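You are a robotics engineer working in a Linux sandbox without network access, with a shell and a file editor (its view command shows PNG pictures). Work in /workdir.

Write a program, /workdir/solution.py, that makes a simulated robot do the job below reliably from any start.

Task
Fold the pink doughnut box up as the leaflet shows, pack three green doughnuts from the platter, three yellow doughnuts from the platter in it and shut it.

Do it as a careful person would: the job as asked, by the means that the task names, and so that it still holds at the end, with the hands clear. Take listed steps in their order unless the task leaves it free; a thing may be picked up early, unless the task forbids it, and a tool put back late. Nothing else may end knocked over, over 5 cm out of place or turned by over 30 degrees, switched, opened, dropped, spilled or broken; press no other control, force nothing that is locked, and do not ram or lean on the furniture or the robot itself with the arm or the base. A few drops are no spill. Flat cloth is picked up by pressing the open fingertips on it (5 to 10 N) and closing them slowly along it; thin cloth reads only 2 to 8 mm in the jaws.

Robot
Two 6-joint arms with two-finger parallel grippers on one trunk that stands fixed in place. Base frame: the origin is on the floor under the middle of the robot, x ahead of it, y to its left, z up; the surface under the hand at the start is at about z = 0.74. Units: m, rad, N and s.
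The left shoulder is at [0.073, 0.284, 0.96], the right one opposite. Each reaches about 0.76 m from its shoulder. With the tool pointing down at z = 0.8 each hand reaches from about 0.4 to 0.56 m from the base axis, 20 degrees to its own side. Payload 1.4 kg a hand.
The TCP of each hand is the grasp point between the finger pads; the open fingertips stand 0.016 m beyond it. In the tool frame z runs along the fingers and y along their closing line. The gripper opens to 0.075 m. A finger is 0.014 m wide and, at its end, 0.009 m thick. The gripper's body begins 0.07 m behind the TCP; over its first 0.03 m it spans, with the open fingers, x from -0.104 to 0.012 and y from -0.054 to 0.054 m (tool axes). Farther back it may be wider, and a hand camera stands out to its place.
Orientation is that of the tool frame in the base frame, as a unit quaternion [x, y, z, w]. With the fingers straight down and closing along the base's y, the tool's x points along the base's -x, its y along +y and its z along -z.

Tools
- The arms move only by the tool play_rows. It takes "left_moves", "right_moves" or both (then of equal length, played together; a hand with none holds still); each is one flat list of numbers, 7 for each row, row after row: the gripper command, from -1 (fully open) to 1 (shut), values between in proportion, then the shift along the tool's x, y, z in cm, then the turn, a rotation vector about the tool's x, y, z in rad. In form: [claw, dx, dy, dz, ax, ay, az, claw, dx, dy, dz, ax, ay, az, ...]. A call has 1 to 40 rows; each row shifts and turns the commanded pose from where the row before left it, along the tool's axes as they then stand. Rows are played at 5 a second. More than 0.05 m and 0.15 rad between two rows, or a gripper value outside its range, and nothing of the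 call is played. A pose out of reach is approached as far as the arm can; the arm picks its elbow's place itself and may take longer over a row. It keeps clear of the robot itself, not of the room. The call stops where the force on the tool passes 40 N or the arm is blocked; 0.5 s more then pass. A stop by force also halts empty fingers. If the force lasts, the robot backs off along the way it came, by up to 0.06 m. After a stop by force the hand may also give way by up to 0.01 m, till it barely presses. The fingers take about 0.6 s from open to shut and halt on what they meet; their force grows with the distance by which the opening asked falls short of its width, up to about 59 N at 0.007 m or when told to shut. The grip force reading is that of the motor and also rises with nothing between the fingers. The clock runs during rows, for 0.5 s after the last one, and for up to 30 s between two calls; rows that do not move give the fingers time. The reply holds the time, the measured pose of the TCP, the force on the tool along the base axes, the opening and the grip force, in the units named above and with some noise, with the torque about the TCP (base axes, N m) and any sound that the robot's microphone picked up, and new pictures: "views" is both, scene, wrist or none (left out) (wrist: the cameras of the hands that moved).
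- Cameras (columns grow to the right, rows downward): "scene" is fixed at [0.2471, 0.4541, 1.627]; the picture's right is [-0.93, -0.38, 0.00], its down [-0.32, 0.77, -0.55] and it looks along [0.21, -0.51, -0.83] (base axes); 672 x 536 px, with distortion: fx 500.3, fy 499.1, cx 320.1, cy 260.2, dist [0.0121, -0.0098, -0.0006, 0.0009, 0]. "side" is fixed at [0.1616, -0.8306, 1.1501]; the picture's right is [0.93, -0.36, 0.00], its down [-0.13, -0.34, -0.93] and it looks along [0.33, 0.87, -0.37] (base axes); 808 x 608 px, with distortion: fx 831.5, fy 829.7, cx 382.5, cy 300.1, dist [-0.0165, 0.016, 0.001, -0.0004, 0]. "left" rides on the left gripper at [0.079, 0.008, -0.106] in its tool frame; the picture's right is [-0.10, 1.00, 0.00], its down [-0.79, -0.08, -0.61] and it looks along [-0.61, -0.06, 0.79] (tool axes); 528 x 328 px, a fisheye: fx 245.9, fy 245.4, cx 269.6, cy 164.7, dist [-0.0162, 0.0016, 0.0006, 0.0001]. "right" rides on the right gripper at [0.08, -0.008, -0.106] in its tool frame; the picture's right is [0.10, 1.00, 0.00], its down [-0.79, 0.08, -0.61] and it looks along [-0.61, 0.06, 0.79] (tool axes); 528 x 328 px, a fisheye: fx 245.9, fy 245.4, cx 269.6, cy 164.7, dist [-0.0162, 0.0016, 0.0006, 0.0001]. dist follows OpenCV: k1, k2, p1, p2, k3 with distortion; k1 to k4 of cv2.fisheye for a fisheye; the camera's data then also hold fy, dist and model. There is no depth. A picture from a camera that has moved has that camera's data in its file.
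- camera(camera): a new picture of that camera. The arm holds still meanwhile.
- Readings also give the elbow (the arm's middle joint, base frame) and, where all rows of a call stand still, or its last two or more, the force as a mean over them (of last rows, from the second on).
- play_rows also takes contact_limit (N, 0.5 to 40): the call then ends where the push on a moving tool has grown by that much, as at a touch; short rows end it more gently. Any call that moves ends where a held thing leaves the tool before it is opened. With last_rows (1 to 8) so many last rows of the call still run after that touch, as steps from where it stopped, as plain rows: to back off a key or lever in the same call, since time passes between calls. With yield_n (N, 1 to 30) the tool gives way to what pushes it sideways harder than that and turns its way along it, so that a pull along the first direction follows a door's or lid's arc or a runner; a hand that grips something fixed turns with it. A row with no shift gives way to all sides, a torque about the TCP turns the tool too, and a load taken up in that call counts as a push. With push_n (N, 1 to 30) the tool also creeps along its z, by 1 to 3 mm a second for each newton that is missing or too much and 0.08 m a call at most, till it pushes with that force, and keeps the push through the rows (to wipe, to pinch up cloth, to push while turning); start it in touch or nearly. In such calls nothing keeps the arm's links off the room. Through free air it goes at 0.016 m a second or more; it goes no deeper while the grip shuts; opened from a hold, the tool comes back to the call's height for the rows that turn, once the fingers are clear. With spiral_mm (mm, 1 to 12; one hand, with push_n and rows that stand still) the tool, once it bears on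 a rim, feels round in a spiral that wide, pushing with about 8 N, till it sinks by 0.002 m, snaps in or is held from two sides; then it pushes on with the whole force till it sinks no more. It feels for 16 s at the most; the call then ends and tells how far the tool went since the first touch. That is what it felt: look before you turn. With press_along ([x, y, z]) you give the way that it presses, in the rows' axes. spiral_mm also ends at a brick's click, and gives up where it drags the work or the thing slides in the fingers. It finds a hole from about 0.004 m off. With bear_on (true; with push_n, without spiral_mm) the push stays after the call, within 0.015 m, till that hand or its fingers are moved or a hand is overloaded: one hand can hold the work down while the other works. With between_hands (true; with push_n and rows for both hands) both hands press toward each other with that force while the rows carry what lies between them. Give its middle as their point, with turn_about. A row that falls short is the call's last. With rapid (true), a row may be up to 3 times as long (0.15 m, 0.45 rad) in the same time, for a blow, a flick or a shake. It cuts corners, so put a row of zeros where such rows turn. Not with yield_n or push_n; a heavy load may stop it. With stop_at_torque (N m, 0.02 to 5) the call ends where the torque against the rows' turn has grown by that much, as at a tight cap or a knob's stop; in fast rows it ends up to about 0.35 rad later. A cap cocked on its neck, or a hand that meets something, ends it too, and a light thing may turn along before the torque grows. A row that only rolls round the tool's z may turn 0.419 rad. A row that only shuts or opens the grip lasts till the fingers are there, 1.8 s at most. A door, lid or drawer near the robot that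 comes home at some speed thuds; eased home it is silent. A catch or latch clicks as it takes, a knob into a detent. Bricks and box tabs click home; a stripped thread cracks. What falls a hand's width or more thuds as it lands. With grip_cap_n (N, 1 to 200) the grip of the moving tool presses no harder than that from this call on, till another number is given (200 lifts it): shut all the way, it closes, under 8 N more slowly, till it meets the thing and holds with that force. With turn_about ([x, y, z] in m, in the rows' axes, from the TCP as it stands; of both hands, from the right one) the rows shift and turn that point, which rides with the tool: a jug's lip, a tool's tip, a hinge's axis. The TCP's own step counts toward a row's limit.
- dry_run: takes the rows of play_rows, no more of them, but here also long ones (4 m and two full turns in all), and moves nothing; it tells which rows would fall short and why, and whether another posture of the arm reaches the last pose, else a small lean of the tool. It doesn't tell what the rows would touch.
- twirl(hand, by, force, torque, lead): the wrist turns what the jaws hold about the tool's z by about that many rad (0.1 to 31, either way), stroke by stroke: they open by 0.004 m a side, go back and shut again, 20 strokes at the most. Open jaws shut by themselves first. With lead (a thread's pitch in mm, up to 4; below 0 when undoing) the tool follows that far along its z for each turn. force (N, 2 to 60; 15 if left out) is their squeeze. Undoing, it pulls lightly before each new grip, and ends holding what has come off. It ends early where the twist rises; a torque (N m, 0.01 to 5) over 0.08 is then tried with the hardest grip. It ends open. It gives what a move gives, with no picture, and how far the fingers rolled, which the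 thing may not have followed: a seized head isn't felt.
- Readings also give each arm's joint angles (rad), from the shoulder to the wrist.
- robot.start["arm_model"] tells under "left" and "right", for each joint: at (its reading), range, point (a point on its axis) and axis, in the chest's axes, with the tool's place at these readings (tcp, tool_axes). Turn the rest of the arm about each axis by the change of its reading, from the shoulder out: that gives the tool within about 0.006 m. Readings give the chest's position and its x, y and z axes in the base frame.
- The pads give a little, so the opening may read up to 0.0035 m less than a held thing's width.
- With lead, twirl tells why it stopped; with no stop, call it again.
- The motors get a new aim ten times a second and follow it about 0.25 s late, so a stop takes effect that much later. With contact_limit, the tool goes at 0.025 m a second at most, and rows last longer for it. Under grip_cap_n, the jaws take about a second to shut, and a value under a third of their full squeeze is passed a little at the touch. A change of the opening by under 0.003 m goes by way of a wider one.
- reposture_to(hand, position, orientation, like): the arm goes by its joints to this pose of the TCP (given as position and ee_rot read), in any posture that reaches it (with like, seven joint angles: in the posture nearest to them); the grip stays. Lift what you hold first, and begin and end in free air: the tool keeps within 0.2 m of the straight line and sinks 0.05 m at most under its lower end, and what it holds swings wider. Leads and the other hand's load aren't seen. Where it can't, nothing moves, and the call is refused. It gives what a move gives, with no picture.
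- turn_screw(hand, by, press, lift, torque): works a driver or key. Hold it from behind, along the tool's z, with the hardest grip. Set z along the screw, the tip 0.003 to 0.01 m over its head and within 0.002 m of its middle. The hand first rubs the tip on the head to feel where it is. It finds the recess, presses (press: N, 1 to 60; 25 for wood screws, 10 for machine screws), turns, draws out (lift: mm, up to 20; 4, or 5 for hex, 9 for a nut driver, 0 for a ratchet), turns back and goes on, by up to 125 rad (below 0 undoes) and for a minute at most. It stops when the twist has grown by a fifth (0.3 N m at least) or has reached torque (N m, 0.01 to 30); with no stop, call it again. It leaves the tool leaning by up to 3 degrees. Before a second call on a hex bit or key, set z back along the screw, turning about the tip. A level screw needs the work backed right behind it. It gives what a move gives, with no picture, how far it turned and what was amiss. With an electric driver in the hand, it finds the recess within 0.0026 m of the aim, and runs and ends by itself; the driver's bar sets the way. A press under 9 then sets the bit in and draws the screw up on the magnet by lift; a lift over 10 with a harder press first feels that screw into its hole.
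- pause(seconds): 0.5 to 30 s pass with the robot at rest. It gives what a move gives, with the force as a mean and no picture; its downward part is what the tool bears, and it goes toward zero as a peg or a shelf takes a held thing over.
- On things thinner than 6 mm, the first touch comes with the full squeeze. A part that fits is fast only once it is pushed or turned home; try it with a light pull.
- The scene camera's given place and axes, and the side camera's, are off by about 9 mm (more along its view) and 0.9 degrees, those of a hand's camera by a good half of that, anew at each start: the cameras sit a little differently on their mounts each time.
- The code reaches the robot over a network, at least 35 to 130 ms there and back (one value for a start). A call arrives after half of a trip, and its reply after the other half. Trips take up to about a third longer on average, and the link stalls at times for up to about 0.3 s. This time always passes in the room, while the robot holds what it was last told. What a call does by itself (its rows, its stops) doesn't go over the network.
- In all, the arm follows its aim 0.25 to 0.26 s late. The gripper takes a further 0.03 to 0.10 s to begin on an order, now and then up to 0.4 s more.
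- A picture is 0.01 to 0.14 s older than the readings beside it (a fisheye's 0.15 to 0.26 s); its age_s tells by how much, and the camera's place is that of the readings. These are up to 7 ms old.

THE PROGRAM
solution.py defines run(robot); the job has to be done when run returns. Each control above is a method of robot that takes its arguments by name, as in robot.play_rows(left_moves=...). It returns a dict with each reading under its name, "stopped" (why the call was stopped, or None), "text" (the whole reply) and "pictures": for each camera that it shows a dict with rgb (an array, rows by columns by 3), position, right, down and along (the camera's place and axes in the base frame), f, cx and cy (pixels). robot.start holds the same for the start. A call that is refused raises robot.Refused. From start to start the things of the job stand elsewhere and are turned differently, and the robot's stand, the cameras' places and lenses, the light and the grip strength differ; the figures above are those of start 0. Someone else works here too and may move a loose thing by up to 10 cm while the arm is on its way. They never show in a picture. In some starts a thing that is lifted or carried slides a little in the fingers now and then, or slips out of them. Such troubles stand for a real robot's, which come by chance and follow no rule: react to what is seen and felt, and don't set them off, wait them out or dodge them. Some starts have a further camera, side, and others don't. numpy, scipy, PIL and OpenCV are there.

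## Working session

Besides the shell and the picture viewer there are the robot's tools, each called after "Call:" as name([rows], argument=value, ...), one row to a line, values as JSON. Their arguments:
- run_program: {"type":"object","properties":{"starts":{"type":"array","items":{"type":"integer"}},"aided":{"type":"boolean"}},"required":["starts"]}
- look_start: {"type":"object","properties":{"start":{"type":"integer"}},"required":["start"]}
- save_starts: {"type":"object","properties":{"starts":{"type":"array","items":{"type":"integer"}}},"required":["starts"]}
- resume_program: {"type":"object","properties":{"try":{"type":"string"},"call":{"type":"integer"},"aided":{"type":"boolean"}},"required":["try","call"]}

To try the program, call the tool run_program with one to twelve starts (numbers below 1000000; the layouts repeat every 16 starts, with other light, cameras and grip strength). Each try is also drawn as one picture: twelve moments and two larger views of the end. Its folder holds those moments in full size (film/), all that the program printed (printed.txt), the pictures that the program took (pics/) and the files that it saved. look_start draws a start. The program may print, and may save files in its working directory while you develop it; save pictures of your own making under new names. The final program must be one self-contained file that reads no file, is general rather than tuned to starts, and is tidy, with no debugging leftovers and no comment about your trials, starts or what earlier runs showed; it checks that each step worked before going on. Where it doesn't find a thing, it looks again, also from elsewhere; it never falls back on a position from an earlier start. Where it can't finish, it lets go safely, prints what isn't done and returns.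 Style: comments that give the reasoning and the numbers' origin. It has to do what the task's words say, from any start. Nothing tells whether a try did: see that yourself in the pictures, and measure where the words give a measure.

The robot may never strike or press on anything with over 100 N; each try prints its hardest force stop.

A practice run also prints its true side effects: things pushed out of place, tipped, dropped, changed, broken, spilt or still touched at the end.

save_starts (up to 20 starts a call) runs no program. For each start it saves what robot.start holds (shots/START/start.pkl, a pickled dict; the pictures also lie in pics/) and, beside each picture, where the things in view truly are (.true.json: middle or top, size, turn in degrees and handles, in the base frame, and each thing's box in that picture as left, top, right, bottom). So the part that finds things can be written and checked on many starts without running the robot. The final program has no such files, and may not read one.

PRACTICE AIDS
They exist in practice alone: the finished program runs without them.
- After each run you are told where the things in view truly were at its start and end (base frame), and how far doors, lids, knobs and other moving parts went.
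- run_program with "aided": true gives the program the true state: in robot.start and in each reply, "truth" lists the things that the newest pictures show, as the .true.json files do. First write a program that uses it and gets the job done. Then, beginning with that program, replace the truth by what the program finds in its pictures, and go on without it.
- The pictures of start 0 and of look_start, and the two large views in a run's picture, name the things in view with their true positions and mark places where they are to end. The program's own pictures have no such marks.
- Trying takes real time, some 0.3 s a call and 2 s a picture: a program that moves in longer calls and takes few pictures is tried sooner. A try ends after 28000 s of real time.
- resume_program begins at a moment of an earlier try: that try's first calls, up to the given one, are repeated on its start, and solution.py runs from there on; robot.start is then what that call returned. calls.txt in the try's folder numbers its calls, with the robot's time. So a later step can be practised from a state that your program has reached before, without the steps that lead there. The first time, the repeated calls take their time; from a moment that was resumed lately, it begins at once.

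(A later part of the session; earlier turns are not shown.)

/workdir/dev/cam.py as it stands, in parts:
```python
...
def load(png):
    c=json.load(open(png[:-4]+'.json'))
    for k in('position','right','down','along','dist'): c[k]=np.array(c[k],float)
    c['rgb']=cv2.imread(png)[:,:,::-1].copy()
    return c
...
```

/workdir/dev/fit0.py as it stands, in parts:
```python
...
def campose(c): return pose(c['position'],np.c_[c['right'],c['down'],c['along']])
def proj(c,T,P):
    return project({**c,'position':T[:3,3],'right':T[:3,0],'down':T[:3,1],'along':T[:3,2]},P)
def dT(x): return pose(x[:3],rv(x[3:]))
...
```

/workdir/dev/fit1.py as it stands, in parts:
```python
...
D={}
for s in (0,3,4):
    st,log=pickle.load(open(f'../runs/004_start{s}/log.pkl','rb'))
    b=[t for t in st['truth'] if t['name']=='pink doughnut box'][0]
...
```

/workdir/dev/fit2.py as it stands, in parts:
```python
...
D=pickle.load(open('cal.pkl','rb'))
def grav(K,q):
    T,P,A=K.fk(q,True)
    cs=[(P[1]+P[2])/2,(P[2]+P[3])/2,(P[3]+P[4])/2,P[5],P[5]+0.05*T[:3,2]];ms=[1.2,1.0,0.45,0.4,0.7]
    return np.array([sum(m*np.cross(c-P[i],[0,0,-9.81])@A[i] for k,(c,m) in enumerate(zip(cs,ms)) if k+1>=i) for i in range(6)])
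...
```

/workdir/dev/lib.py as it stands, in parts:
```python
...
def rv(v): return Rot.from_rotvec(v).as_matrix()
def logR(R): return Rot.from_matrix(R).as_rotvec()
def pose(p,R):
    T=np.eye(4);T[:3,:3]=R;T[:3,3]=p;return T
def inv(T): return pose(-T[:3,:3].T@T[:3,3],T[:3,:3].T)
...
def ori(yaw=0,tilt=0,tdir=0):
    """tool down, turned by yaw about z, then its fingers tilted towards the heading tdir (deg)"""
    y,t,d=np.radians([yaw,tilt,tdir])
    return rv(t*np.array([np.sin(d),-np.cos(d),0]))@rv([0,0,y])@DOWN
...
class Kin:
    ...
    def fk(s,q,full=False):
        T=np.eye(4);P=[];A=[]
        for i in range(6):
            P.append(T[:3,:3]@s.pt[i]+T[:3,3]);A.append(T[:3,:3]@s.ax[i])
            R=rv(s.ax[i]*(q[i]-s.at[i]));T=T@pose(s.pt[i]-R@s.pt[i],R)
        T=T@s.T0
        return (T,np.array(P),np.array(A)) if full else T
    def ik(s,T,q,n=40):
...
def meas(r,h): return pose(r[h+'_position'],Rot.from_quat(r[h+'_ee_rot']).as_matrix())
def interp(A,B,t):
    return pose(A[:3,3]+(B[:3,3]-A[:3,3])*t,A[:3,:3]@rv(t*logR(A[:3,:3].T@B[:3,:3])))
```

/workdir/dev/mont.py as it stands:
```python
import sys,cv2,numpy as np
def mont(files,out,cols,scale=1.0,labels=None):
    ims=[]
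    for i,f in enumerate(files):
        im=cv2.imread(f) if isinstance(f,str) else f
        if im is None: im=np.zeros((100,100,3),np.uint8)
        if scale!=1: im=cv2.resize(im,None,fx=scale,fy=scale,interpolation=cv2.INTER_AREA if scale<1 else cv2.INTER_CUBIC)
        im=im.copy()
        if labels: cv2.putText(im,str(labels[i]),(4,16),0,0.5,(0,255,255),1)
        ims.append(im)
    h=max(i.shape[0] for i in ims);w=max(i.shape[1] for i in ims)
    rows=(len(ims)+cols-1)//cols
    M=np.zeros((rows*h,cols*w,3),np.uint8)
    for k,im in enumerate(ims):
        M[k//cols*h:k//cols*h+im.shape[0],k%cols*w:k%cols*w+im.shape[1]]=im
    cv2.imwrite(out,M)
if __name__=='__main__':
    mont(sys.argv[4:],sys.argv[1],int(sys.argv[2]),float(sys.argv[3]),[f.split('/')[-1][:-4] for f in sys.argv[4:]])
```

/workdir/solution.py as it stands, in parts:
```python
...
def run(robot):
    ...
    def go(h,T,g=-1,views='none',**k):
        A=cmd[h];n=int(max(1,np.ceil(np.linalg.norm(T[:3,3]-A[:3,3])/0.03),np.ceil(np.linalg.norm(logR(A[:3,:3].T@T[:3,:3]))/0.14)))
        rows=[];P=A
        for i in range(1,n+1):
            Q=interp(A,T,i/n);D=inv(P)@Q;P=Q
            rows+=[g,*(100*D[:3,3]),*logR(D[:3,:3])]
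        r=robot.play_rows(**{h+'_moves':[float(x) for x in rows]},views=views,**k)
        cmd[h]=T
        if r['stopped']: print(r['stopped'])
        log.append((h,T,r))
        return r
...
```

View /workdir/view/a.png

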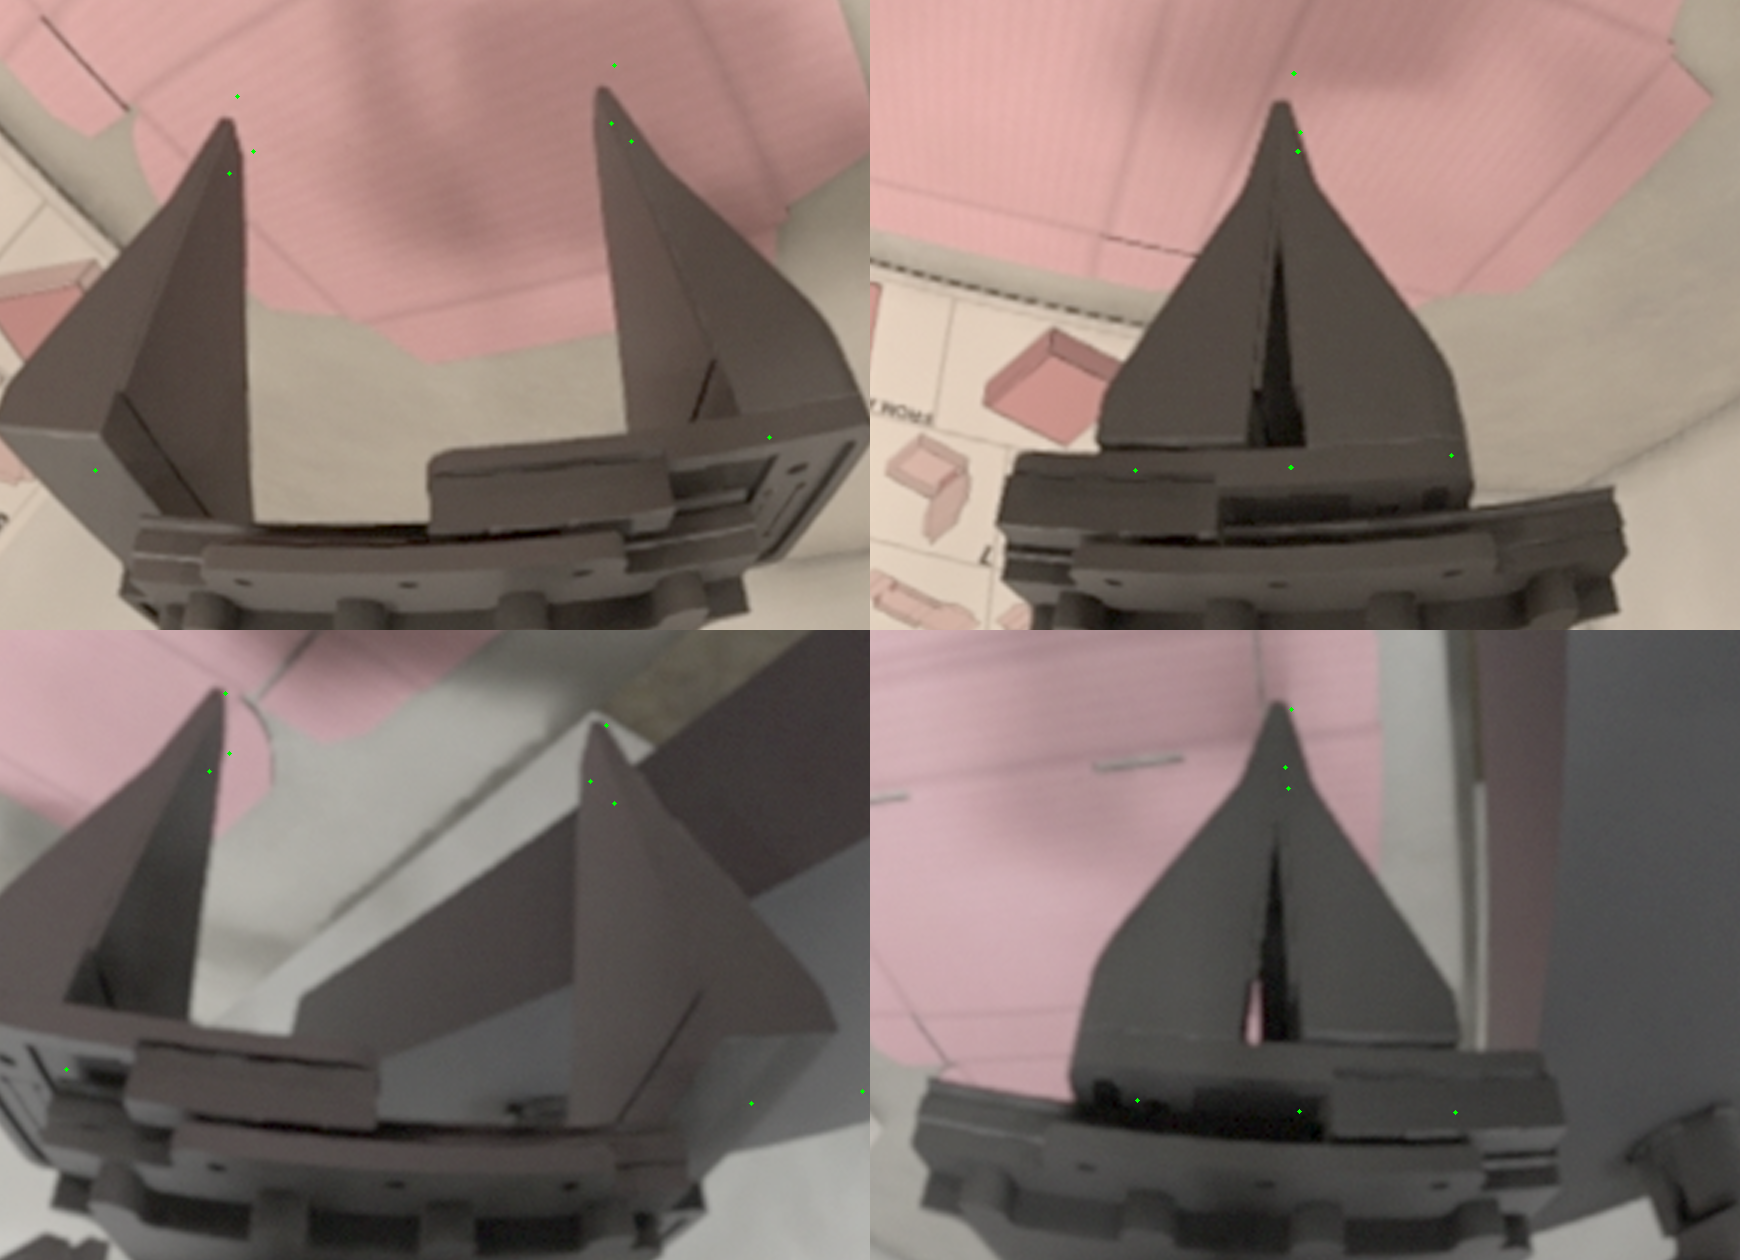

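```bash
cd /workdir/dev; cat > fing.py <<'E'
from fit0 import *
from mont import mont
def rays(c,uv):
    uv=np.asarray(uv,float).reshape(-1,1,2);K=np.array([[c['f'],0,c['cx']],[0,c['fy'],c['cy']],[0,0,1]])
    p=(cv2.fisheye.undistortPoints(uv,K,np.array(c['dist'],float)) if c['model']=='fisheye' else cv2.undistortPoints(uv,K,np.array(c['dist'],float))).reshape(-1,2)
    d=np.c_[p,np.ones(len(p))];return d/np.linalg.norm(d,axis=1)[:,None]
def apex(c,u):
    g=c['rgb'].astype(np.float32).mean(2);s=4;R=18
    x0,y0=int(u[0])-R,int(u[1])-R
    w=cv2.resize(g[y0:y0+2*R+12,x0:x0+2*R],None,fx=s,fy=s,interpolation=cv2.INTER_CUBIC)
    lo,hi=np.percentile(w,3),np.percentile(w,60)
    m=(w<(lo+hi)/2).astype(np.uint8);n,L,st,_=cv2.connectedComponentsWithStats(m)
    k=1+st[1:,4].argmax();yy,xx=np.nonzero(L==k);t=yy.min()
    if t<3 or hi-lo<40: return None
    return np.array([x0+(xx[yy<t+4].mean()+.5)/s-.5,y0+t/s-.5])
if __name__=='__main__':
  out=[]
  for s in range(16):
    st=pickle.load(open(f'../shots/{s}/start.pkl','rb'))
    for h in('left','right'):
        c=st['pictures'][h];K=Kin(st['arm_model'][h]);X=inv(K.T0)@campose(c)
        tp=np.array([[0.006,-0.0385,0.016],[0.006,0.0385,0.016]]);U=proj(c,X,tp)
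        a=[apex(c,u) for u in U]
        if a[0] is None or a[1] is None: continue
        d=rays(c,a)@X[:3,:3].T
        t=np.linalg.lstsq(np.c_[-d[0],d[1]],[0,0.077,0],rcond=None)[0]
        m=X[:3,3]+(t[0]*d[0]+t[1]*d[1])/2;out.append(m)
        if s<3: print(s,h,X[:3,3],c['f'],m)
  out=np.array(out);print(len(out),np.median(out,0),out.mean(0),out.std(0))
  ims=[];res=0.00025
  for s,h,cam,sy in((0,'right','side',-1),(14,'right','side',-1),(7,'right','side',-1)):
    st=pickle.load(open(f'../shots/{s}/start.pkl','rb'));c=st['pictures'][cam];T=inv(meas(st,h))@campose(c)
    X,Z=np.meshgrid(np.arange(0.04,-0.13,-res),np.arange(-0.13,0.04,res))
    uv=proj(c,T,np.stack([X,X*0+sy*0.04,Z],-1)).astype(np.float32)
    im=cv2.remap(c['rgb'],uv[...,0],uv[...,1],cv2.INTER_CUBIC)[:,:,::-1];im=(255*(im/255.)**0.5).astype(np.uint8).copy()
    im[::40,::4]=(0,0,255);im[::4,::40]=(0,0,255);cv2.circle(im,(160,520),3,(0,255,0),-1)
    ims.append(im)
  mont(ims,'../view/a.png',3)
E
python3 fing.py
```

```text
0 left [ 0.0792  0.0065 -0.1069] 245.9 [ 0.0004 -0.0031  0.016 ]
1 left [ 0.0795  0.0064 -0.1068] 245.9 [ 0.0166 -0.0044  0.0019]
2 left [ 0.0797  0.0061 -0.1069] 245.9 [ 0.0084 -0.0045  0.0074]
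2 right [ 0.0804 -0.0077 -0.1054] 245.9 [ 0.0051 -0.0071  0.0137]
25 [ 0.0112 -0.0004  0.0095] [ 0.0099 -0.0004  0.0102] [0.0048 0.0039 0.0042]
```

View /workdir/view/a.png

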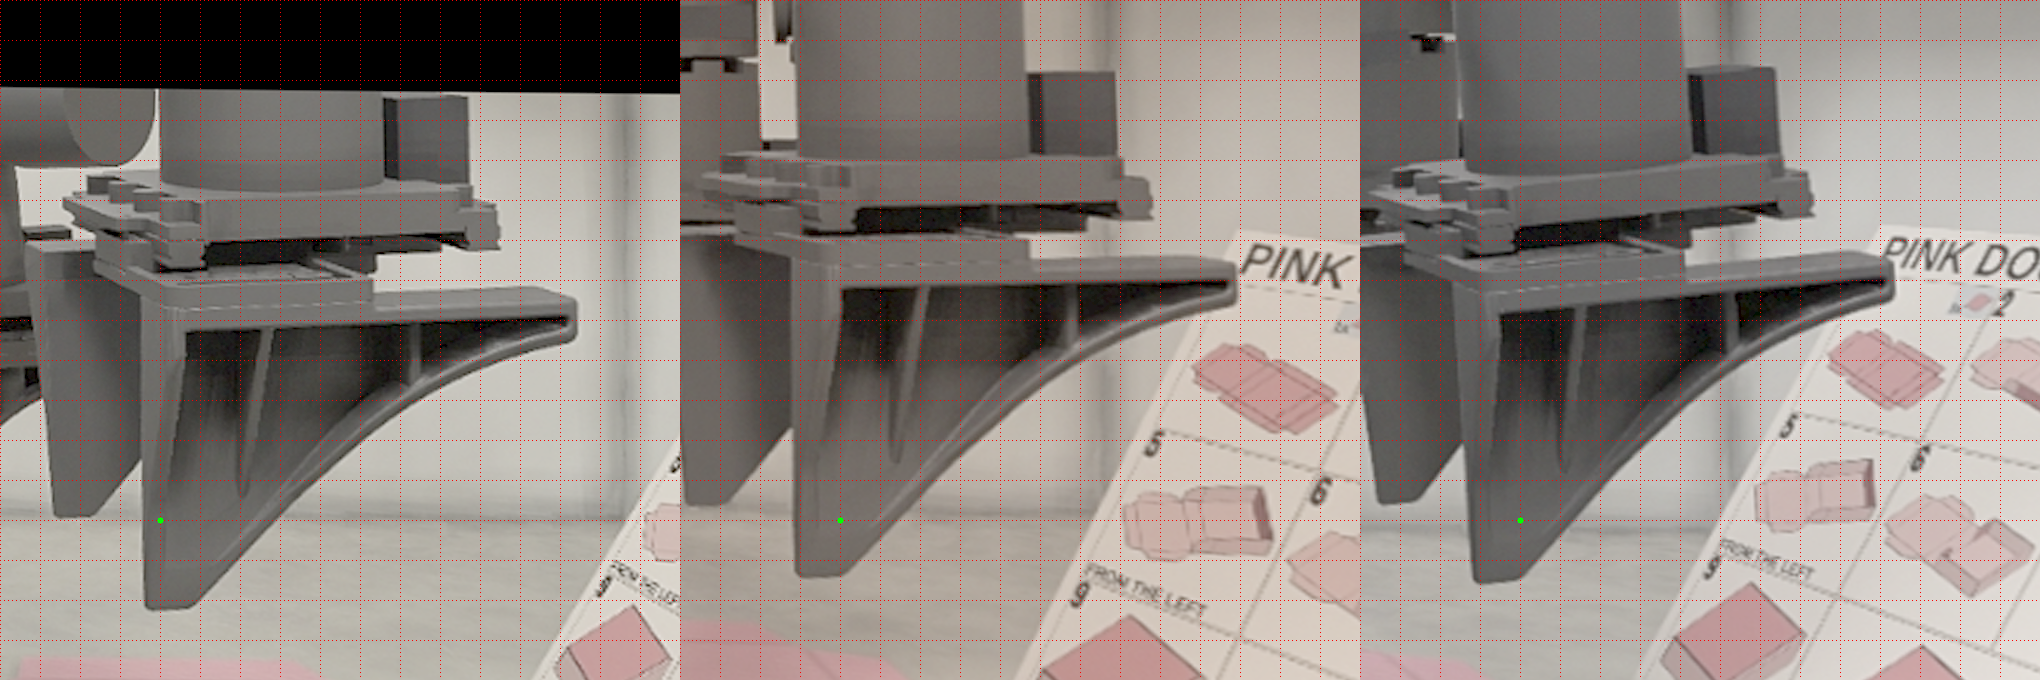

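```bash
cd /workdir; python3 - <<'E'
s=open('solution.py').read()
s=s.replace("        r=robot.play_rows(","        rows+=[g,0,0,0,0,0,0]*(3 if views!='none' else 0)\n        r=robot.play_rows(")
open('solution.py','w').write(s)
E
```

```text
(no output)
```

Call:
run_program(starts=[0,3], aided=true)

```text
start 0: the program ran to its end; ended at 120 s after 47 calls; force stops 0; side effects: none; picture: runs/005_start0/film.png
truly, at the start (base frame, m): pink doughnut box middle [0.498, 0.026, 0.741], turned -1.0 degrees; green doughnut middle [0.426, -0.252, 0.755], turned 73.0 degrees; pink doughnut box inside top [0.498, 0.027, 0.743], turned -1.0 degrees; green doughnut middle [0.478, -0.349, 0.755], turned -74.0 degrees; green doughnut middle [0.576, -0.296, 0.755], turned -3.0 degrees; yellow doughnut middle [0.553, -0.371, 0.755], turned 68.0 degrees; yellow doughnut middle [0.501, -0.274, 0.755], turned -145.0 degrees; yellow doughnut middle [0.404, -0.326, 0.755], turned 144.0 degrees; pink doughnut box left front ear middle [0.363, -0.08, 0.741], turned to -0.0 degrees (shut 90.0, open 0.0); pink doughnut box left side middle [0.364, 0.027, 0.741], turned to 0.0 degrees (shut 90.0, open 0.0); pink doughnut box left back ear middle [0.365, 0.133, 0.741], turned to 0.0 degrees (shut 90.0, open 0.0); pink doughnut box front wall middle [0.497, -0.081, 0.741], turned to -0.0 degrees (shut 90.0, open 0.0); pink doughnut box wall top middle [0.496, -0.108, 0.741], turned to -0.0 degrees (shut 90.0, open 0.0); pink doughnut box inner wall middle [0.496, -0.136, 0.741], turned to -0.0 degrees (shut 90.0, open 0.0); platter middle [0.49, -0.311, 0.746], turned -107.0 degrees; pink doughnut box back wall middle [0.499, 0.132, 0.741], turned to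 -0.0 degrees (shut 90.0, open 0.0)
truly, at the end (base frame, m): pink doughnut box middle [0.498, 0.026, 0.741], turned -1.0 degrees; green doughnut middle [0.426, -0.252, 0.755], turned 73.0 degrees; pink doughnut box inside top [0.498, 0.027, 0.743], turned -1.0 degrees; green doughnut middle [0.478, -0.349, 0.755], turned -74.0 degrees; green doughnut middle [0.576, -0.296, 0.755], turned -3.0 degrees; yellow doughnut middle [0.553, -0.371, 0.755], turned 68.0 degrees; yellow doughnut middle [0.501, -0.274, 0.755], turned -145.0 degrees; yellow doughnut middle [0.404, -0.326, 0.755], turned 144.0 degrees; pink doughnut box left lid wing middle [0.377, 0.237, 0.741], turned to 0.0 degrees (shut 90.0, open 0.0); platter middle [0.49, -0.311, 0.746], turned -107.0 degrees; pink doughnut box lid flap middle [0.501, 0.33, 0.741], turned to 0.0 degrees (shut 90.0, open 0.0); purple t-shirt middle [0.475, -0.623, 0.77]; pink doughnut box left back ear middle [0.365, 0.133, 0.741], turned to 0.0 degrees (shut 90.0, open 0.0); washing basket middle [0.47, -0.615, 0.762], turned -90.0 degrees; pink doughnut box lid middle [0.5, 0.233, 0.741], turned to 0.0 degrees (shut 90.0, open 0.0); pink doughnut box left front ear middle [0.363, -0.08, 0.741], turned to -0.0 degrees (shut 90.0, open 0.0)
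truly, parts that move: pink doughnut box left front ear turns from 90 (shut) to 0 (open) degrees: -0 at the start, -0 to -0 on the way, -0 at the end; pink doughnut box left side turns from 90 (shut) to 0 (open) degrees: 0 at the start, 0 to 0 on the way, 0 at the end; pink doughnut box left back ear turns from 90 (shut) to 0 (open) degrees: 0 at the start, 0 to 0 on the way, 0 at the end; pink doughnut box front wall turns from 90 (shut) to 0 (open) degrees: -0 at the start, -0 to -0 on the way, -0 at the end; pink doughnut box wall top turns from 90 (shut) to 0 (open) degrees: -0 at the start, -0 to -0 on the way, -0 at the end; pink doughnut box inner wall turns from 90 (shut) to 0 (open) degrees: -0 at the start, -0 to -0 on the way, -0 at the end; pink doughnut box back wall turns from 90 (shut) to 0 (open) degrees: -0 at the start, -0 to -0 on the way, -0 at the end; pink doughnut box lid turns from 90 (shut) to 0 (open) degrees: 0 at the start, 0 to 0 on the way, 0 at the end
real 1797839934.9216616 1797840086.9352593

start 3: the program ran to its end; ended at 122 s after 47 calls; force stops 0; side effects: none; picture: runs/005_start3/film.png
truly, at the start (base frame, m): pink doughnut box middle [0.355, 0.124, 0.741], turned -8.0 degrees; green doughnut middle [0.46, -0.286, 0.755], turned -77.0 degrees; pink doughnut box inside top [0.356, 0.126, 0.743], turned -8.0 degrees; green doughnut middle [0.464, -0.13, 0.755], turned -1.0 degrees; green doughnut middle [0.384, -0.206, 0.755], turned -148.0 degrees; yellow doughnut middle [0.462, -0.208, 0.755], turned 141.0 degrees; yellow doughnut middle [0.382, -0.284, 0.755], turned -6.0 degrees; yellow doughnut middle [0.386, -0.128, 0.755], turned 70.0 degrees; platter middle [0.423, -0.207, 0.746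], turned 179.0 degrees; pink doughnut box left front ear middle [0.209, 0.035, 0.741], turned to -0.0 degrees (shut 90.0, open 0.0); pink doughnut box front wall middle [0.341, 0.018, 0.741], turned to -0.0 degrees (shut 90.0, open 0.0); pink doughnut box wall top middle [0.338, -0.009, 0.741], turned to -0.0 degrees (shut 90.0, open 0.0); pink doughnut box inner wall middle [0.334, -0.036, 0.741], turned to -0.0 degrees (shut 90.0, open 0.0); pink doughnut box left side middle [0.223, 0.141, 0.741], turned to 0.0 degrees (shut 90.0, open 0.0); pink doughnut box right front ear middle [0.474, 0.0, 0.741], turned to -0.0 degrees (shut 90.0, open 0.0); pink doughnut box left back ear middle [0.237, 0.246, 0.741], turned to 0.0 degrees (shut 90.0, open 0.0)
truly, at the end (base frame, m): pink doughnut box middle [0.355, 0.124, 0.741], turned -8.0 degrees; green doughnut middle [0.46, -0.286, 0.755], turned -77.0 degrees; pink doughnut box inside top [0.356, 0.126, 0.743], turned -8.0 degrees; green doughnut middle [0.464, -0.13, 0.755], turned -1.0 degrees; green doughnut middle [0.384, -0.206, 0.755], turned -148.0 degrees; yellow doughnut middle [0.462, -0.208, 0.755], turned 141.0 degrees; yellow doughnut middle [0.382, -0.284, 0.755], turned -6.0 degrees; yellow doughnut middle [0.386, -0.128, 0.755], turned 70.0 degrees; pink doughnut box left lid wing middle [0.261, 0.349, 0.741], turned to 0.0 degrees (shut 90.0, open 0.0); pink doughnut box lid flap middle [0.395, 0.425, 0.741], turned to 0.0 degrees (shut 90.0, open 0.0); pink doughnut box lid middle [0.383, 0.329, 0.741], turned to 0.0 degrees (shut 90.0, open 0.0); pink doughnut box left back ear middle [0.237, 0.246, 0.741], turned to 0.0 degrees (shut 90.0, open 0.0); purple t-shirt middle [0.325, -0.573,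 0.77]; washing basket middle [0.32, -0.565, 0.762], turned -90.0 degrees; pink doughnut box back wall middle [0.369, 0.229, 0.741], turned to -0.0 degrees (shut 90.0, open 0.0); platter middle [0.423, -0.207, 0.746], turned 179.0 degrees
truly, parts that move: pink doughnut box left front ear turns from 90 (shut) to 0 (open) degrees: -0 at the start, -0 to -0 on the way, -0 at the end; pink doughnut box front wall turns from 90 (shut) to 0 (open) degrees: -0 at the start, -0 to -0 on the way, -0 at the end; pink doughnut box wall top turns from 90 (shut) to 0 (open) degrees: -0 at the start, -0 to -0 on the way, -0 at the end; pink doughnut box inner wall turns from 90 (shut) to 0 (open) degrees: -0 at the start, -0 to -0 on the way, -0 at the end; pink doughnut box left side turns from 90 (shut) to 0 (open) degrees: 0 at the start, 0 to 0 on the way, 0 at the end; pink doughnut box right front ear turns from 90 (shut) to 0 (open) degrees: -0 at the start, -0 to -0 on the way, -0 at the end; pink doughnut box left back ear turns from 90 (shut) to 0 (open) degrees: 0 at the start, 0 to 0 on the way, 0 at the end; pink doughnut box left lid wing turns from 90 (shut) to 0 (open) degrees: 0 at the start, 0 to 0 on the way, 0 at the end
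real 1797839935.5137706 1797840092.954981
```

```bash
cd /workdir/dev; sed -i 's/for s in (0,3,4)/for s in (0,3)/; s/004_start/005_start/' fit1.py; python3 fit1.py; python3 fit2.py > f2.txt; grep -v '^ *\[' f2.txt;  grep -A8 'all' f2.txt
```

```text
0 left 22
0 right 22
3 left 21
3 right 20
(0, 'left') X [ 0.0804  0.0069 -0.1067]
   dq [0.82 1.28 0.83 0.5  0.71 0.6 ]
   +flex [0.8  1.13 0.78 0.45 0.52 0.54]
   +sign [0.8  1.15 0.79 0.4  0.48 0.53]
   +dyn [0.67 1.05 0.77 0.33 0.45 0.47]
   +gain [0.65 0.86 0.76 0.35 0.5  0.7 ]
   +sin [0.57 0.84 0.79 0.36 0.5  0.63]
   all [0.45 0.75 0.72 0.33 0.49 0.55]
(0, 'right') X [ 0.0802 -0.0068 -0.1057]
   dq [0.88 0.89 1.37 0.43 0.83 0.63]
   +flex [0.79 0.83 1.18 0.37 0.91 0.63]
   +sign [0.79 0.83 1.18 0.37 0.91 0.63]
   +dyn [0.59 0.69 1.13 0.37 0.74 0.48]
   +gain [0.62 0.74 0.95 0.35 0.74 0.63]
   +sin [0.58 0.64 0.83 0.42 0.71 0.64]
   all [0.46 0.35 0.81 0.35 0.63 0.45]
(3, 'left') X [ 0.0807  0.0069 -0.1066]
   dq [0.88 1.13 0.93 0.65 0.99 0.71]
   +flex [0.68 0.83 0.62 0.48 0.68 0.7 ]
   +sign [0.68 0.82 0.62 0.49 0.69 0.69]
   +dyn [0.58 0.76 0.62 0.54 0.68 0.67]
   +gain [0.66 0.81 0.58 0.46 0.69 0.71]
   +sin [0.58 0.71 0.57 0.5  0.67 0.68]
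   all [0.53 0.68 0.58 0.52 0.68 0.65]
(3, 'right') X [ 0.0798 -0.0068 -0.1058]
   dq [1.06 0.89 1.18 0.42 0.69 0.42]
   +flex [1.04 0.81 1.17 0.36 0.68 0.43]
   +sign [1.04 0.79 1.18 0.37 0.66 0.43]
   +dyn [0.98 0.77 1.13 0.34 0.69 0.46]
   +gain [0.81 0.57 1.09 0.39 0.71 0.41]
   +sin [0.63 0.54 1.09 0.39 0.72 0.44]
   all [0.63 0.52 1.07 0.36 0.69 0.39]
   all [0.45 0.75 0.72 0.33 0.49 0.55]
[[ 0.021 -0.008  0.009 -0.044  0.042 -0.033]
 [ 0.002 -0.003 -0.005 -0.003  0.005  0.004]
 [-0.009  0.    -0.     0.    -0.     0.009]
 [-0.    -0.023 -0.     0.028  0.004 -0.   ]
 [ 0.    -0.001  0.001 -0.006 -0.001 -0.   ]
 [-0.002 -0.     0.001  0.001 -0.003 -0.   ]
 [-0.001  0.022 -0.002 -0.016  0.002 -0.002]
 [ 0.011  0.009  0.013  0.     0.009 -0.002]]
--
   all [0.46 0.35 0.81 0.35 0.63 0.45]
[[-0.016 -0.025 -0.029 -0.028 -0.012 -0.063]
 [ 0.001  0.    -0.005  0.008  0.003  0.   ]
 [-0.007  0.004 -0.     0.    -0.    -0.007]
 [ 0.     0.021  0.019 -0.001 -0.001 -0.   ]
 [ 0.    -0.004 -0.005 -0.002 -0.    -0.   ]
 [-0.003  0.     0.001  0.    -0.002 -0.002]
 [-0.009  0.018  0.001  0.014  0.001  0.005]
 [ 0.02   0.022 -0.009  0.014  0.005 -0.003]]
--
   all [0.53 0.68 0.58 0.52 0.68 0.65]
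[[ 0.005 -0.008 -0.009 -0.016  0.009 -0.004]
 [-0.004  0.005  0.008 -0.004  0.002  0.004]
 [-0.001  0.001 -0.     0.    -0.     0.002]
 [-0.     0.008  0.003  0.081 -0.005 -0.   ]
 [-0.    -0.001 -0.001 -0.002 -0.001  0.   ]
 [-0.001 -0.001 -0.    -0.    -0.001 -0.002]
 [-0.001  0.013  0.023 -0.008 -0.002 -0.   ]
 [ 0.001 -0.015 -0.015 -0.006  0.008 -0.004]]
--
   all [0.63 0.52 1.07 0.36 0.69 0.39]
[[-0.031  0.002  0.017  0.003 -0.027  0.027]
 [ 0.003  0.005 -0.006 -0.003 -0.004 -0.004]
 [ 0.013 -0.    -0.    -0.     0.     0.009]
 [-0.    -0.003  0.022  0.065  0.001  0.   ]
 [ 0.     0.     0.003  0.005  0.002  0.   ]
 [-0.001  0.    -0.    -0.    -0.001 -0.001]
 [-0.007  0.006 -0.021  0.04   0.     0.006]
 [ 0.017  0.017  0.001  0.028  0.004  0.001]]
```

```bash
cd /workdir/dev; cat > fit3.py <<'E'
from fit2 import *
from fing import apex,rays
keys=list(D)
obs={}
for key in keys:
    K,B,V=D[key];o=[]
    for v in V:
        if v['w']<0.03: continue
        for sy in(-1,1):
            u=proj(v['c'],v['X'],np.array([[0.007,sy*(v['w']/2+0.002),0.014]]))[0];a=apex(v['c'],u)
            if a is not None and np.linalg.norm(a-u)<16: o.append((sy,round(v['w'],3),*a))
    o=np.array(o);obs[key]=[]
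    for sy in(-1,1):
        for lo,hi in((0.03,0.04),(0.07,0.08)):
            k=(o[:,0]==sy)&(o[:,1]>lo)&(o[:,1]<hi)
            if k.any(): obs[key].append((sy,np.median(o[k,1]),np.median(o[k,2:],0)))
    print(key,obs[key])
G={k:[grav(D[k][0],v['q']) for v in D[k][2]] for k in keys}
def res(x,pr=True):
    tip=x[:3];out=[]
    for n,key in enumerate(keys):
        K,B,V=D[key];p=x[3+24*n:27+24*n].reshape(4,6);X0=np.mean([v['X'] for v in V],0);X0[:3,:3]=Rot.from_matrix(X0[:3,:3]).as_matrix();X=X0@dT(p[1])
        for v,g in zip(V,G[key]):
            T=B@dT(p[2])@inv(B)@K.fk(v['q']+p[0]+p[3]*g/10)@X;Tm=v['T'];t=inv(X0)[:3,3]
            out.append(np.r_[(T[:3,3]+T[:3,:3]@t-Tm[:3,3]-Tm[:3,:3]@t)*1e3,np.degrees(logR(T[:3,:3]@Tm[:3,:3].T))*3])
        for sy,w,a in obs[key]: out.append((proj(V[0]['c'],X,np.array([[tip[0],sy*(w/2+tip[1]),tip[2]]]))[0]-a)/0.3)
        out.append((p/np.array([[.05]*6,[.004]*3+[.007]*3,[.0004,.0004,.0003,1e-4,1e-4,.005],[.01,.02,.02,.1,.1,.1]])).ravel())
    return np.concatenate(out)
x=least_squares(res,np.r_[0.007,0.002,0.014,np.zeros(24*4)],x_scale=1e-2,loss='soft_l1',max_nfev=12).x
print(x[:3]);C={}
for n,key in enumerate(keys):
    p=x[3+24*n:27+24*n].reshape(4,6);print(key);print(p.round(3));C[key]=p
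pickle.dump(C,open('calp.pkl','wb'))
E
python3 fit3.py
```

```text
(0, 'left') [(-1, np.float64(0.038), array([233.0613, 146.    ])), (-1, np.float64(0.075), array([204.7987, 148.75  ])), (1, np.float64(0.038), array([300.7122, 140.25  ])), (1, np.float64(0.075), array([330.6472, 138.25  ]))]
(0, 'right') [(-1, np.float64(0.038), array([232.5, 139.5])), (-1, np.float64(0.075), array([202.2063, 137.5   ])), (1, np.float64(0.038), array([301.4702, 145.75  ])), (1, np.float64(0.075), array([330.6779, 148.75  ]))]
(3, 'left') [(-1, np.float64(0.075), array([208.2955, 136.    ])), (1, np.float64(0.038), array([313.625, 126.75 ])), (1, np.float64(0.075), array([345.9214, 123.875 ]))]
(3, 'right') [(-1, np.float64(0.038), array([231.7061, 130.75  ])), (-1, np.float64(0.075), array([201.7642, 128.75  ])), (1, np.float64(0.038), array([299.7936, 136.75  ])), (1, np.float64(0.075), array([328.8008, 140.    ]))]
[0.0059 0.0016 0.0155]
(0, 'left')
[[ 0.011 -0.005 -0.005 -0.005  0.004 -0.007]
 [ 0.002 -0.004 -0.006 -0.003 -0.001  0.007]
 [-0.003 -0.001 -0.001  0.    -0.    -0.006]
 [ 0.    -0.005 -0.003 -0.     0.     0.   ]]
(0, 'right')
[[ 0.007  0.    -0.002 -0.001 -0.001 -0.008]
 [ 0.001 -0.002 -0.003  0.001  0.006 -0.005]
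 [ 0.     0.002 -0.    -0.    -0.     0.004]
 [-0.     0.001 -0.001 -0.     0.    -0.   ]]
(3, 'left')
[[ 0.002 -0.003 -0.003 -0.004  0.003 -0.003]
 [-0.004  0.002  0.007 -0.004 -0.001  0.004]
 [-0.002  0.001 -0.     0.    -0.    -0.002]
 [ 0.    -0.001 -0.001 -0.     0.     0.   ]]
(3, 'right')
[[-0.013  0.008  0.011  0.01   0.     0.005]
 [ 0.002  0.004 -0.006  0.004 -0.001  0.005]
 [ 0.009 -0.006  0.001 -0.     0.    -0.004]
 [-0.     0.008  0.006  0.     0.    -0.   ]]
```

```bash
cd /workdir/dev; python3 - <<'E'
s=open('fit3.py').read()
s=s.replace("x=least_squares(res,np.r_[0.007,0.002,0.014,np.zeros(24*4)],x_scale=1e-2,loss='soft_l1',max_nfev=12).x","""x=np.r_[0.007,0.002,0.014,np.zeros(24*4)]
for it in range(5):
    r=res(x);Jm=np.array([(res(x+1e-6*e)-r)/1e-6 for e in np.eye(len(x))]).T
    w=1/(1+(r/(30 if it<2 else 2))**2);x=x-np.linalg.solve(Jm.T@(Jm*w[:,None]),Jm.T@(w*r))
print(np.sqrt((res(x)**2).mean()))""").replace("print(key,obs[key])","pass")
open('fit3.py','w').write(s)
E
python3 fit3.py; python3 -c "
from fit0 import *
D=pickle.load(open('cal.pkl','rb'))
for k in D: 
    V=D[k][2];print(k,np.array([v['X'][:3,3] for v in V]).std(0), np.abs(np.array([v['qc']-v['q'] for v in V])).mean(0),np.percentile(np.array([v['qc']-v['q'] for v in V]),[10,90],axis=0).round(3).tolist())
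"
```

```text
1.4657450691232286
[0.0059 0.0016 0.0149]
(0, 'left')
[[ 0.023 -0.031  0.022 -0.065  0.047 -0.032]
 [ 0.002 -0.004 -0.007 -0.002  0.003  0.002]
 [-0.009  0.    -0.    -0.    -0.    -0.002]
 [ 0.     0.012 -0.001  0.026  0.105 -0.   ]]
(0, 'right')
[[ 0.005 -0.013  0.003 -0.021 -0.01  -0.059]
 [ 0.001 -0.001 -0.004  0.008  0.006 -0.005]
 [ 0.     0.    -0.    -0.    -0.    -0.015]
 [ 0.     0.012  0.004  0.041  0.037 -0.   ]]
(3, 'left')
[[ 0.003 -0.039  0.023 -0.029  0.007 -0.003]
 [-0.004  0.003  0.006 -0.004  0.001  0.006]
 [-0.     0.    -0.     0.    -0.    -0.003]
 [ 0.     0.03  -0.003  0.092  0.092  0.   ]]
(3, 'right')
[[-0.051  0.024 -0.003  0.062 -0.029  0.029]
 [ 0.003  0.003 -0.006 -0.002 -0.003 -0.008]
 [ 0.     0.009 -0.    -0.    -0.     0.029]
 [ 0.    -0.003  0.006  0.082  0.066 -0.   ]]
(0, 'left') [0.0008 0.0006 0.0003] [0.0019 0.0125 0.0093 0.0081 0.0059 0.0041] [[-0.003, -0.013, -0.022, -0.008, -0.009, -0.006], [0.003, 0.017, 0.005, 0.011, 0.006, 0.006]]
(0, 'right') [0.0004 0.0007 0.0002] [0.0023 0.0119 0.0088 0.0056 0.0055 0.0068] [[-0.004, -0.012, -0.02, -0.003, -0.009, -0.007], [0.002, 0.018, 0.002, 0.013, 0.005, 0.011]]
(3, 'left') [0.0008 0.0008 0.0004] [0.0048 0.009  0.0093 0.0065 0.0057 0.0074] [[-0.009, -0.008, -0.019, -0.009, -0.009, -0.011], [0.005, 0.015, 0.009, 0.009, 0.008, 0.001]]
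(3, 'right') [0.0004 0.0007 0.0002] [0.0071 0.0125 0.0136 0.0086 0.0103 0.0072] [[-0.004, -0.02, -0.015, -0.014, -0.007, -0.008], [0.016, 0.015, 0.02, 0.012, 0.021, 0.014]]
```

```bash
cd /workdir; cat > dev/har.py <<'E'
from lib import *
import os,time
def grav(K,q):
    T,P,A=K.fk(q,True)
    cs=[(P[1]+P[2])/2,(P[2]+P[3])/2,(P[3]+P[4])/2,P[5],P[5]+0.05*T[:3,2]];ms=[1.2,1.0,0.45,0.4,0.7]
    return np.array([sum(m*np.cross(c-P[i],[0,0,-9.81])@A[i] for k,(c,m) in enumerate(zip(cs,ms)) if k+1>=i) for i in range(6)])
def dT(x): return pose(x[:3],rv(x[3:]))
FR=np.array([0.004,0.013,0.011,0.008,0.007,0.006])
def short(n): return ''.join(w[0] for w in n.split()[3:])+('' if not n.endswith('lid') else 'id')
class H:
    """dev harness, works in the frame of the box at the start"""
    def __init__(s,robot,start,state=None):
        s.robot=robot;s.r=robot.start
        D=pickle.load(open('/workdir/dev/cal.pkl','rb'));C=pickle.load(open('/workdir/dev/calp.pkl','rb'))
        s.K={h:D[start,h][0] for h in('left','right')};s.p={h:C[start,h] for h in s.K}
        s.B0=D[start,'left'][1];s.B=s.B0.copy();s.B[2,3]=0.74
        s.W={h:inv(s.B)@s.B0@dT(s.p[h][2])@inv(s.B0) for h in s.K}
        s.cmd={h:meas(s.r,h) for h in s.K};s.qd={h:s.q(h) for h in s.K};s.des={h:s.true(h) for h in s.K};s.g={h:-1. for h in s.K};s.ff={h:np.zeros(6) for h in s.K}
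        s.n=0;s.hist={}
        if state:
            run,n=state;s.cmd,s.qd,s.des,s.g,s.ff=pickle.load(open(f'/workdir/runs/{run}/hist.pkl','rb'))[n];s.n=n
    def q(s,h): return np.array(s.r[h+'_joint angles'])[J]
    def off(s,h,q): return s.p[h][0]+s.p[h][3]*grav(s.K[h],q)/10
    def true(s,h): q=s.q(h);return s.W[h]@s.K[h].fk(q+s.off(h,q))
    def play(s,views='none',tag='',still=1,v=0.02,ff=True,**k):
        paths={h:k.pop(h) for h in s.K if h in k};R={}
        for h,path in paths.items():
            K=s.K[h];rows=[];A=s.des[h];g0=s.g[h]
            for T,g in path:
                n=int(max(1,np.ceil(np.linalg.norm(T[:3,3]-A[:3,3])/v),np.ceil(np.linalg.norm(logR(A[:3,:3].T@T[:3,:3]))/0.11)))
                for i in range(1,n+1):
                    Q=interp(A,T,i/n);o=s.off(h,s.qd[h]);q,e=K.ik(inv(s.W[h])@Q,s.qd[h]+o);q=q-o
                    if e>2e-3: print('unreach',h,tag,round(e,3),q)
                    if ff: s.ff[h]=np.clip(s.ff[h]+3*(q-s.qd[h]),-FR,FR)
                    s.qd[h]=q;C=K.fk(q+s.ff[h]);D=inv(s.cmd[h])@C;s.cmd[h]=C
                    rows.append([g0+(g-g0)*i/n,*(100*D[:3,3]),*logR(D[:3,:3])])
                A=T;g0=g
            s.des[h]=A;s.g[h]=g0;R[h]=rows
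        n=max(len(r) for r in R.values())+(still if views=='none' else 2)
        for h in R: R[h]+=[[s.g[h],0,0,0,0,0,0]]*(n-len(R[h]))
        for a in range(0,n,40):
            s.r=s.robot.play_rows(**{h+'_moves':[float(x) for r in R[h][a:a+40] for x in r] for h in R},views=views if a+40>=n else 'none',**k);s.n+=1
            if s.r['stopped']: print('STOP',s.r['stopped'])
        s.hist[s.n]=pickle.loads(pickle.dumps((s.cmd,s.qd,s.des,s.g,s.ff)));pickle.dump(s.hist,open('hist.pkl','wb'))
        if tag:
            o=f'{s.n} {tag}'
            for h in R:
                T=s.true(h);tip=T[:3,3]+0.015*T[:3,2];d=s.des[h][:3,3]+0.015*s.des[h][:3,2]
                o+=f" {h[0]} tip{(tip*1e3).round(0).astype(int).tolist()} e{((tip-d)*1e3).round(0).astype(int).tolist()} F{s.r[h+'_contact_force']} w{s.r[h+'_grip_width']*1e3:.0f}"
            print(o,s.truth() if views!='none' else '',[l for l in s.r['text'].split('\n') if 'sound' in l or 'heard' in l] or '')
        return s.r
    def truth(s):
        o=''
        for t in s.r.get('truth',[]):
            if t['name']=='pink doughnut box':
                p=inv(s.B)@np.r_[t['centre'],1];o+=f" box{(p[:3]*1e3).round().astype(int).tolist()} y{t['yaw']:.0f} t{t['tilt']}"
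            if 'now' in t and abs(t['now'])>0.5: o+=f" {short(t['name'])}={t['now']:.0f}"
        return o
    def cam(s,c):
        r=s.robot.camera(camera=c);s.n+=1;s.r={**s.r,**r};print(s.n,c,s.truth());s.hist[s.n]=pickle.loads(pickle.dumps((s.cmd,s.qd,s.des,s.g,s.ff)));pickle.dump(s.hist,open('hist.pkl','wb'))
def at(p,R,pt=(0,0,0.015)): return pose(np.array(p)-R@np.array(pt),R)
def G(w): return 1-2*w/0.075
E
cat > solution.py <<'E'
import sys,os; sys.path.insert(0,'/workdir/dev')
from har import *
def run(robot):
    s=H(robot,3)
    Rr=ori(60,20,70); Rl=ori(-80,0,0)
    s.play(left=[(at([0.10,0.12,0.12],Rl),-1)],right=[(at([0.03,-0.10,0.12],Rr),1)],tag='pre')
    for z in(0.02,0.003,-0.005,-0.015):
        s.play(right=[(at([0.03,-0.065,z],Rr),1)],tag='press')
        print('   dq',s.qd['right']+s.ff['right']-s.q('right'),s.r['right_ft_torque'])
    # closing line along box x; the far finger is tool +y
    Rl=ori(-90,0,0);pt=(0,0.0375,0.015)
    for z in(0.03,0.005,0.0,-0.003):
        s.play(left=[(at([0.168,0.05,z],Rl,pt),-1)],tag='down',views='wrist' if z<0 else 'none')
    for x in(0.158,0.148,0.14):
        s.play(left=[(at([x,0.05,-0.003],Rl,pt),-1)],tag='in',v=0.004,views='wrist')
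        print('   dq',s.qd['left']+s.ff['left']-s.q('left'),s.r['left_ft_torque'])
    for x,z in((0.14,0.008),(0.138,0.016),(0.13,0.024),(0.12,0.03)):
        s.play(left=[(at([x,0.05,z],Rl,pt),-1)],tag='up',v=0.004,views='wrist')
    s.play(left=[(at([0.17,0.05,0.04],Rl,pt),-1),(at([0.17,0.05,0.08],Rl,pt),-1)],tag='off',views='both')
E
```

```text
(no output)
```

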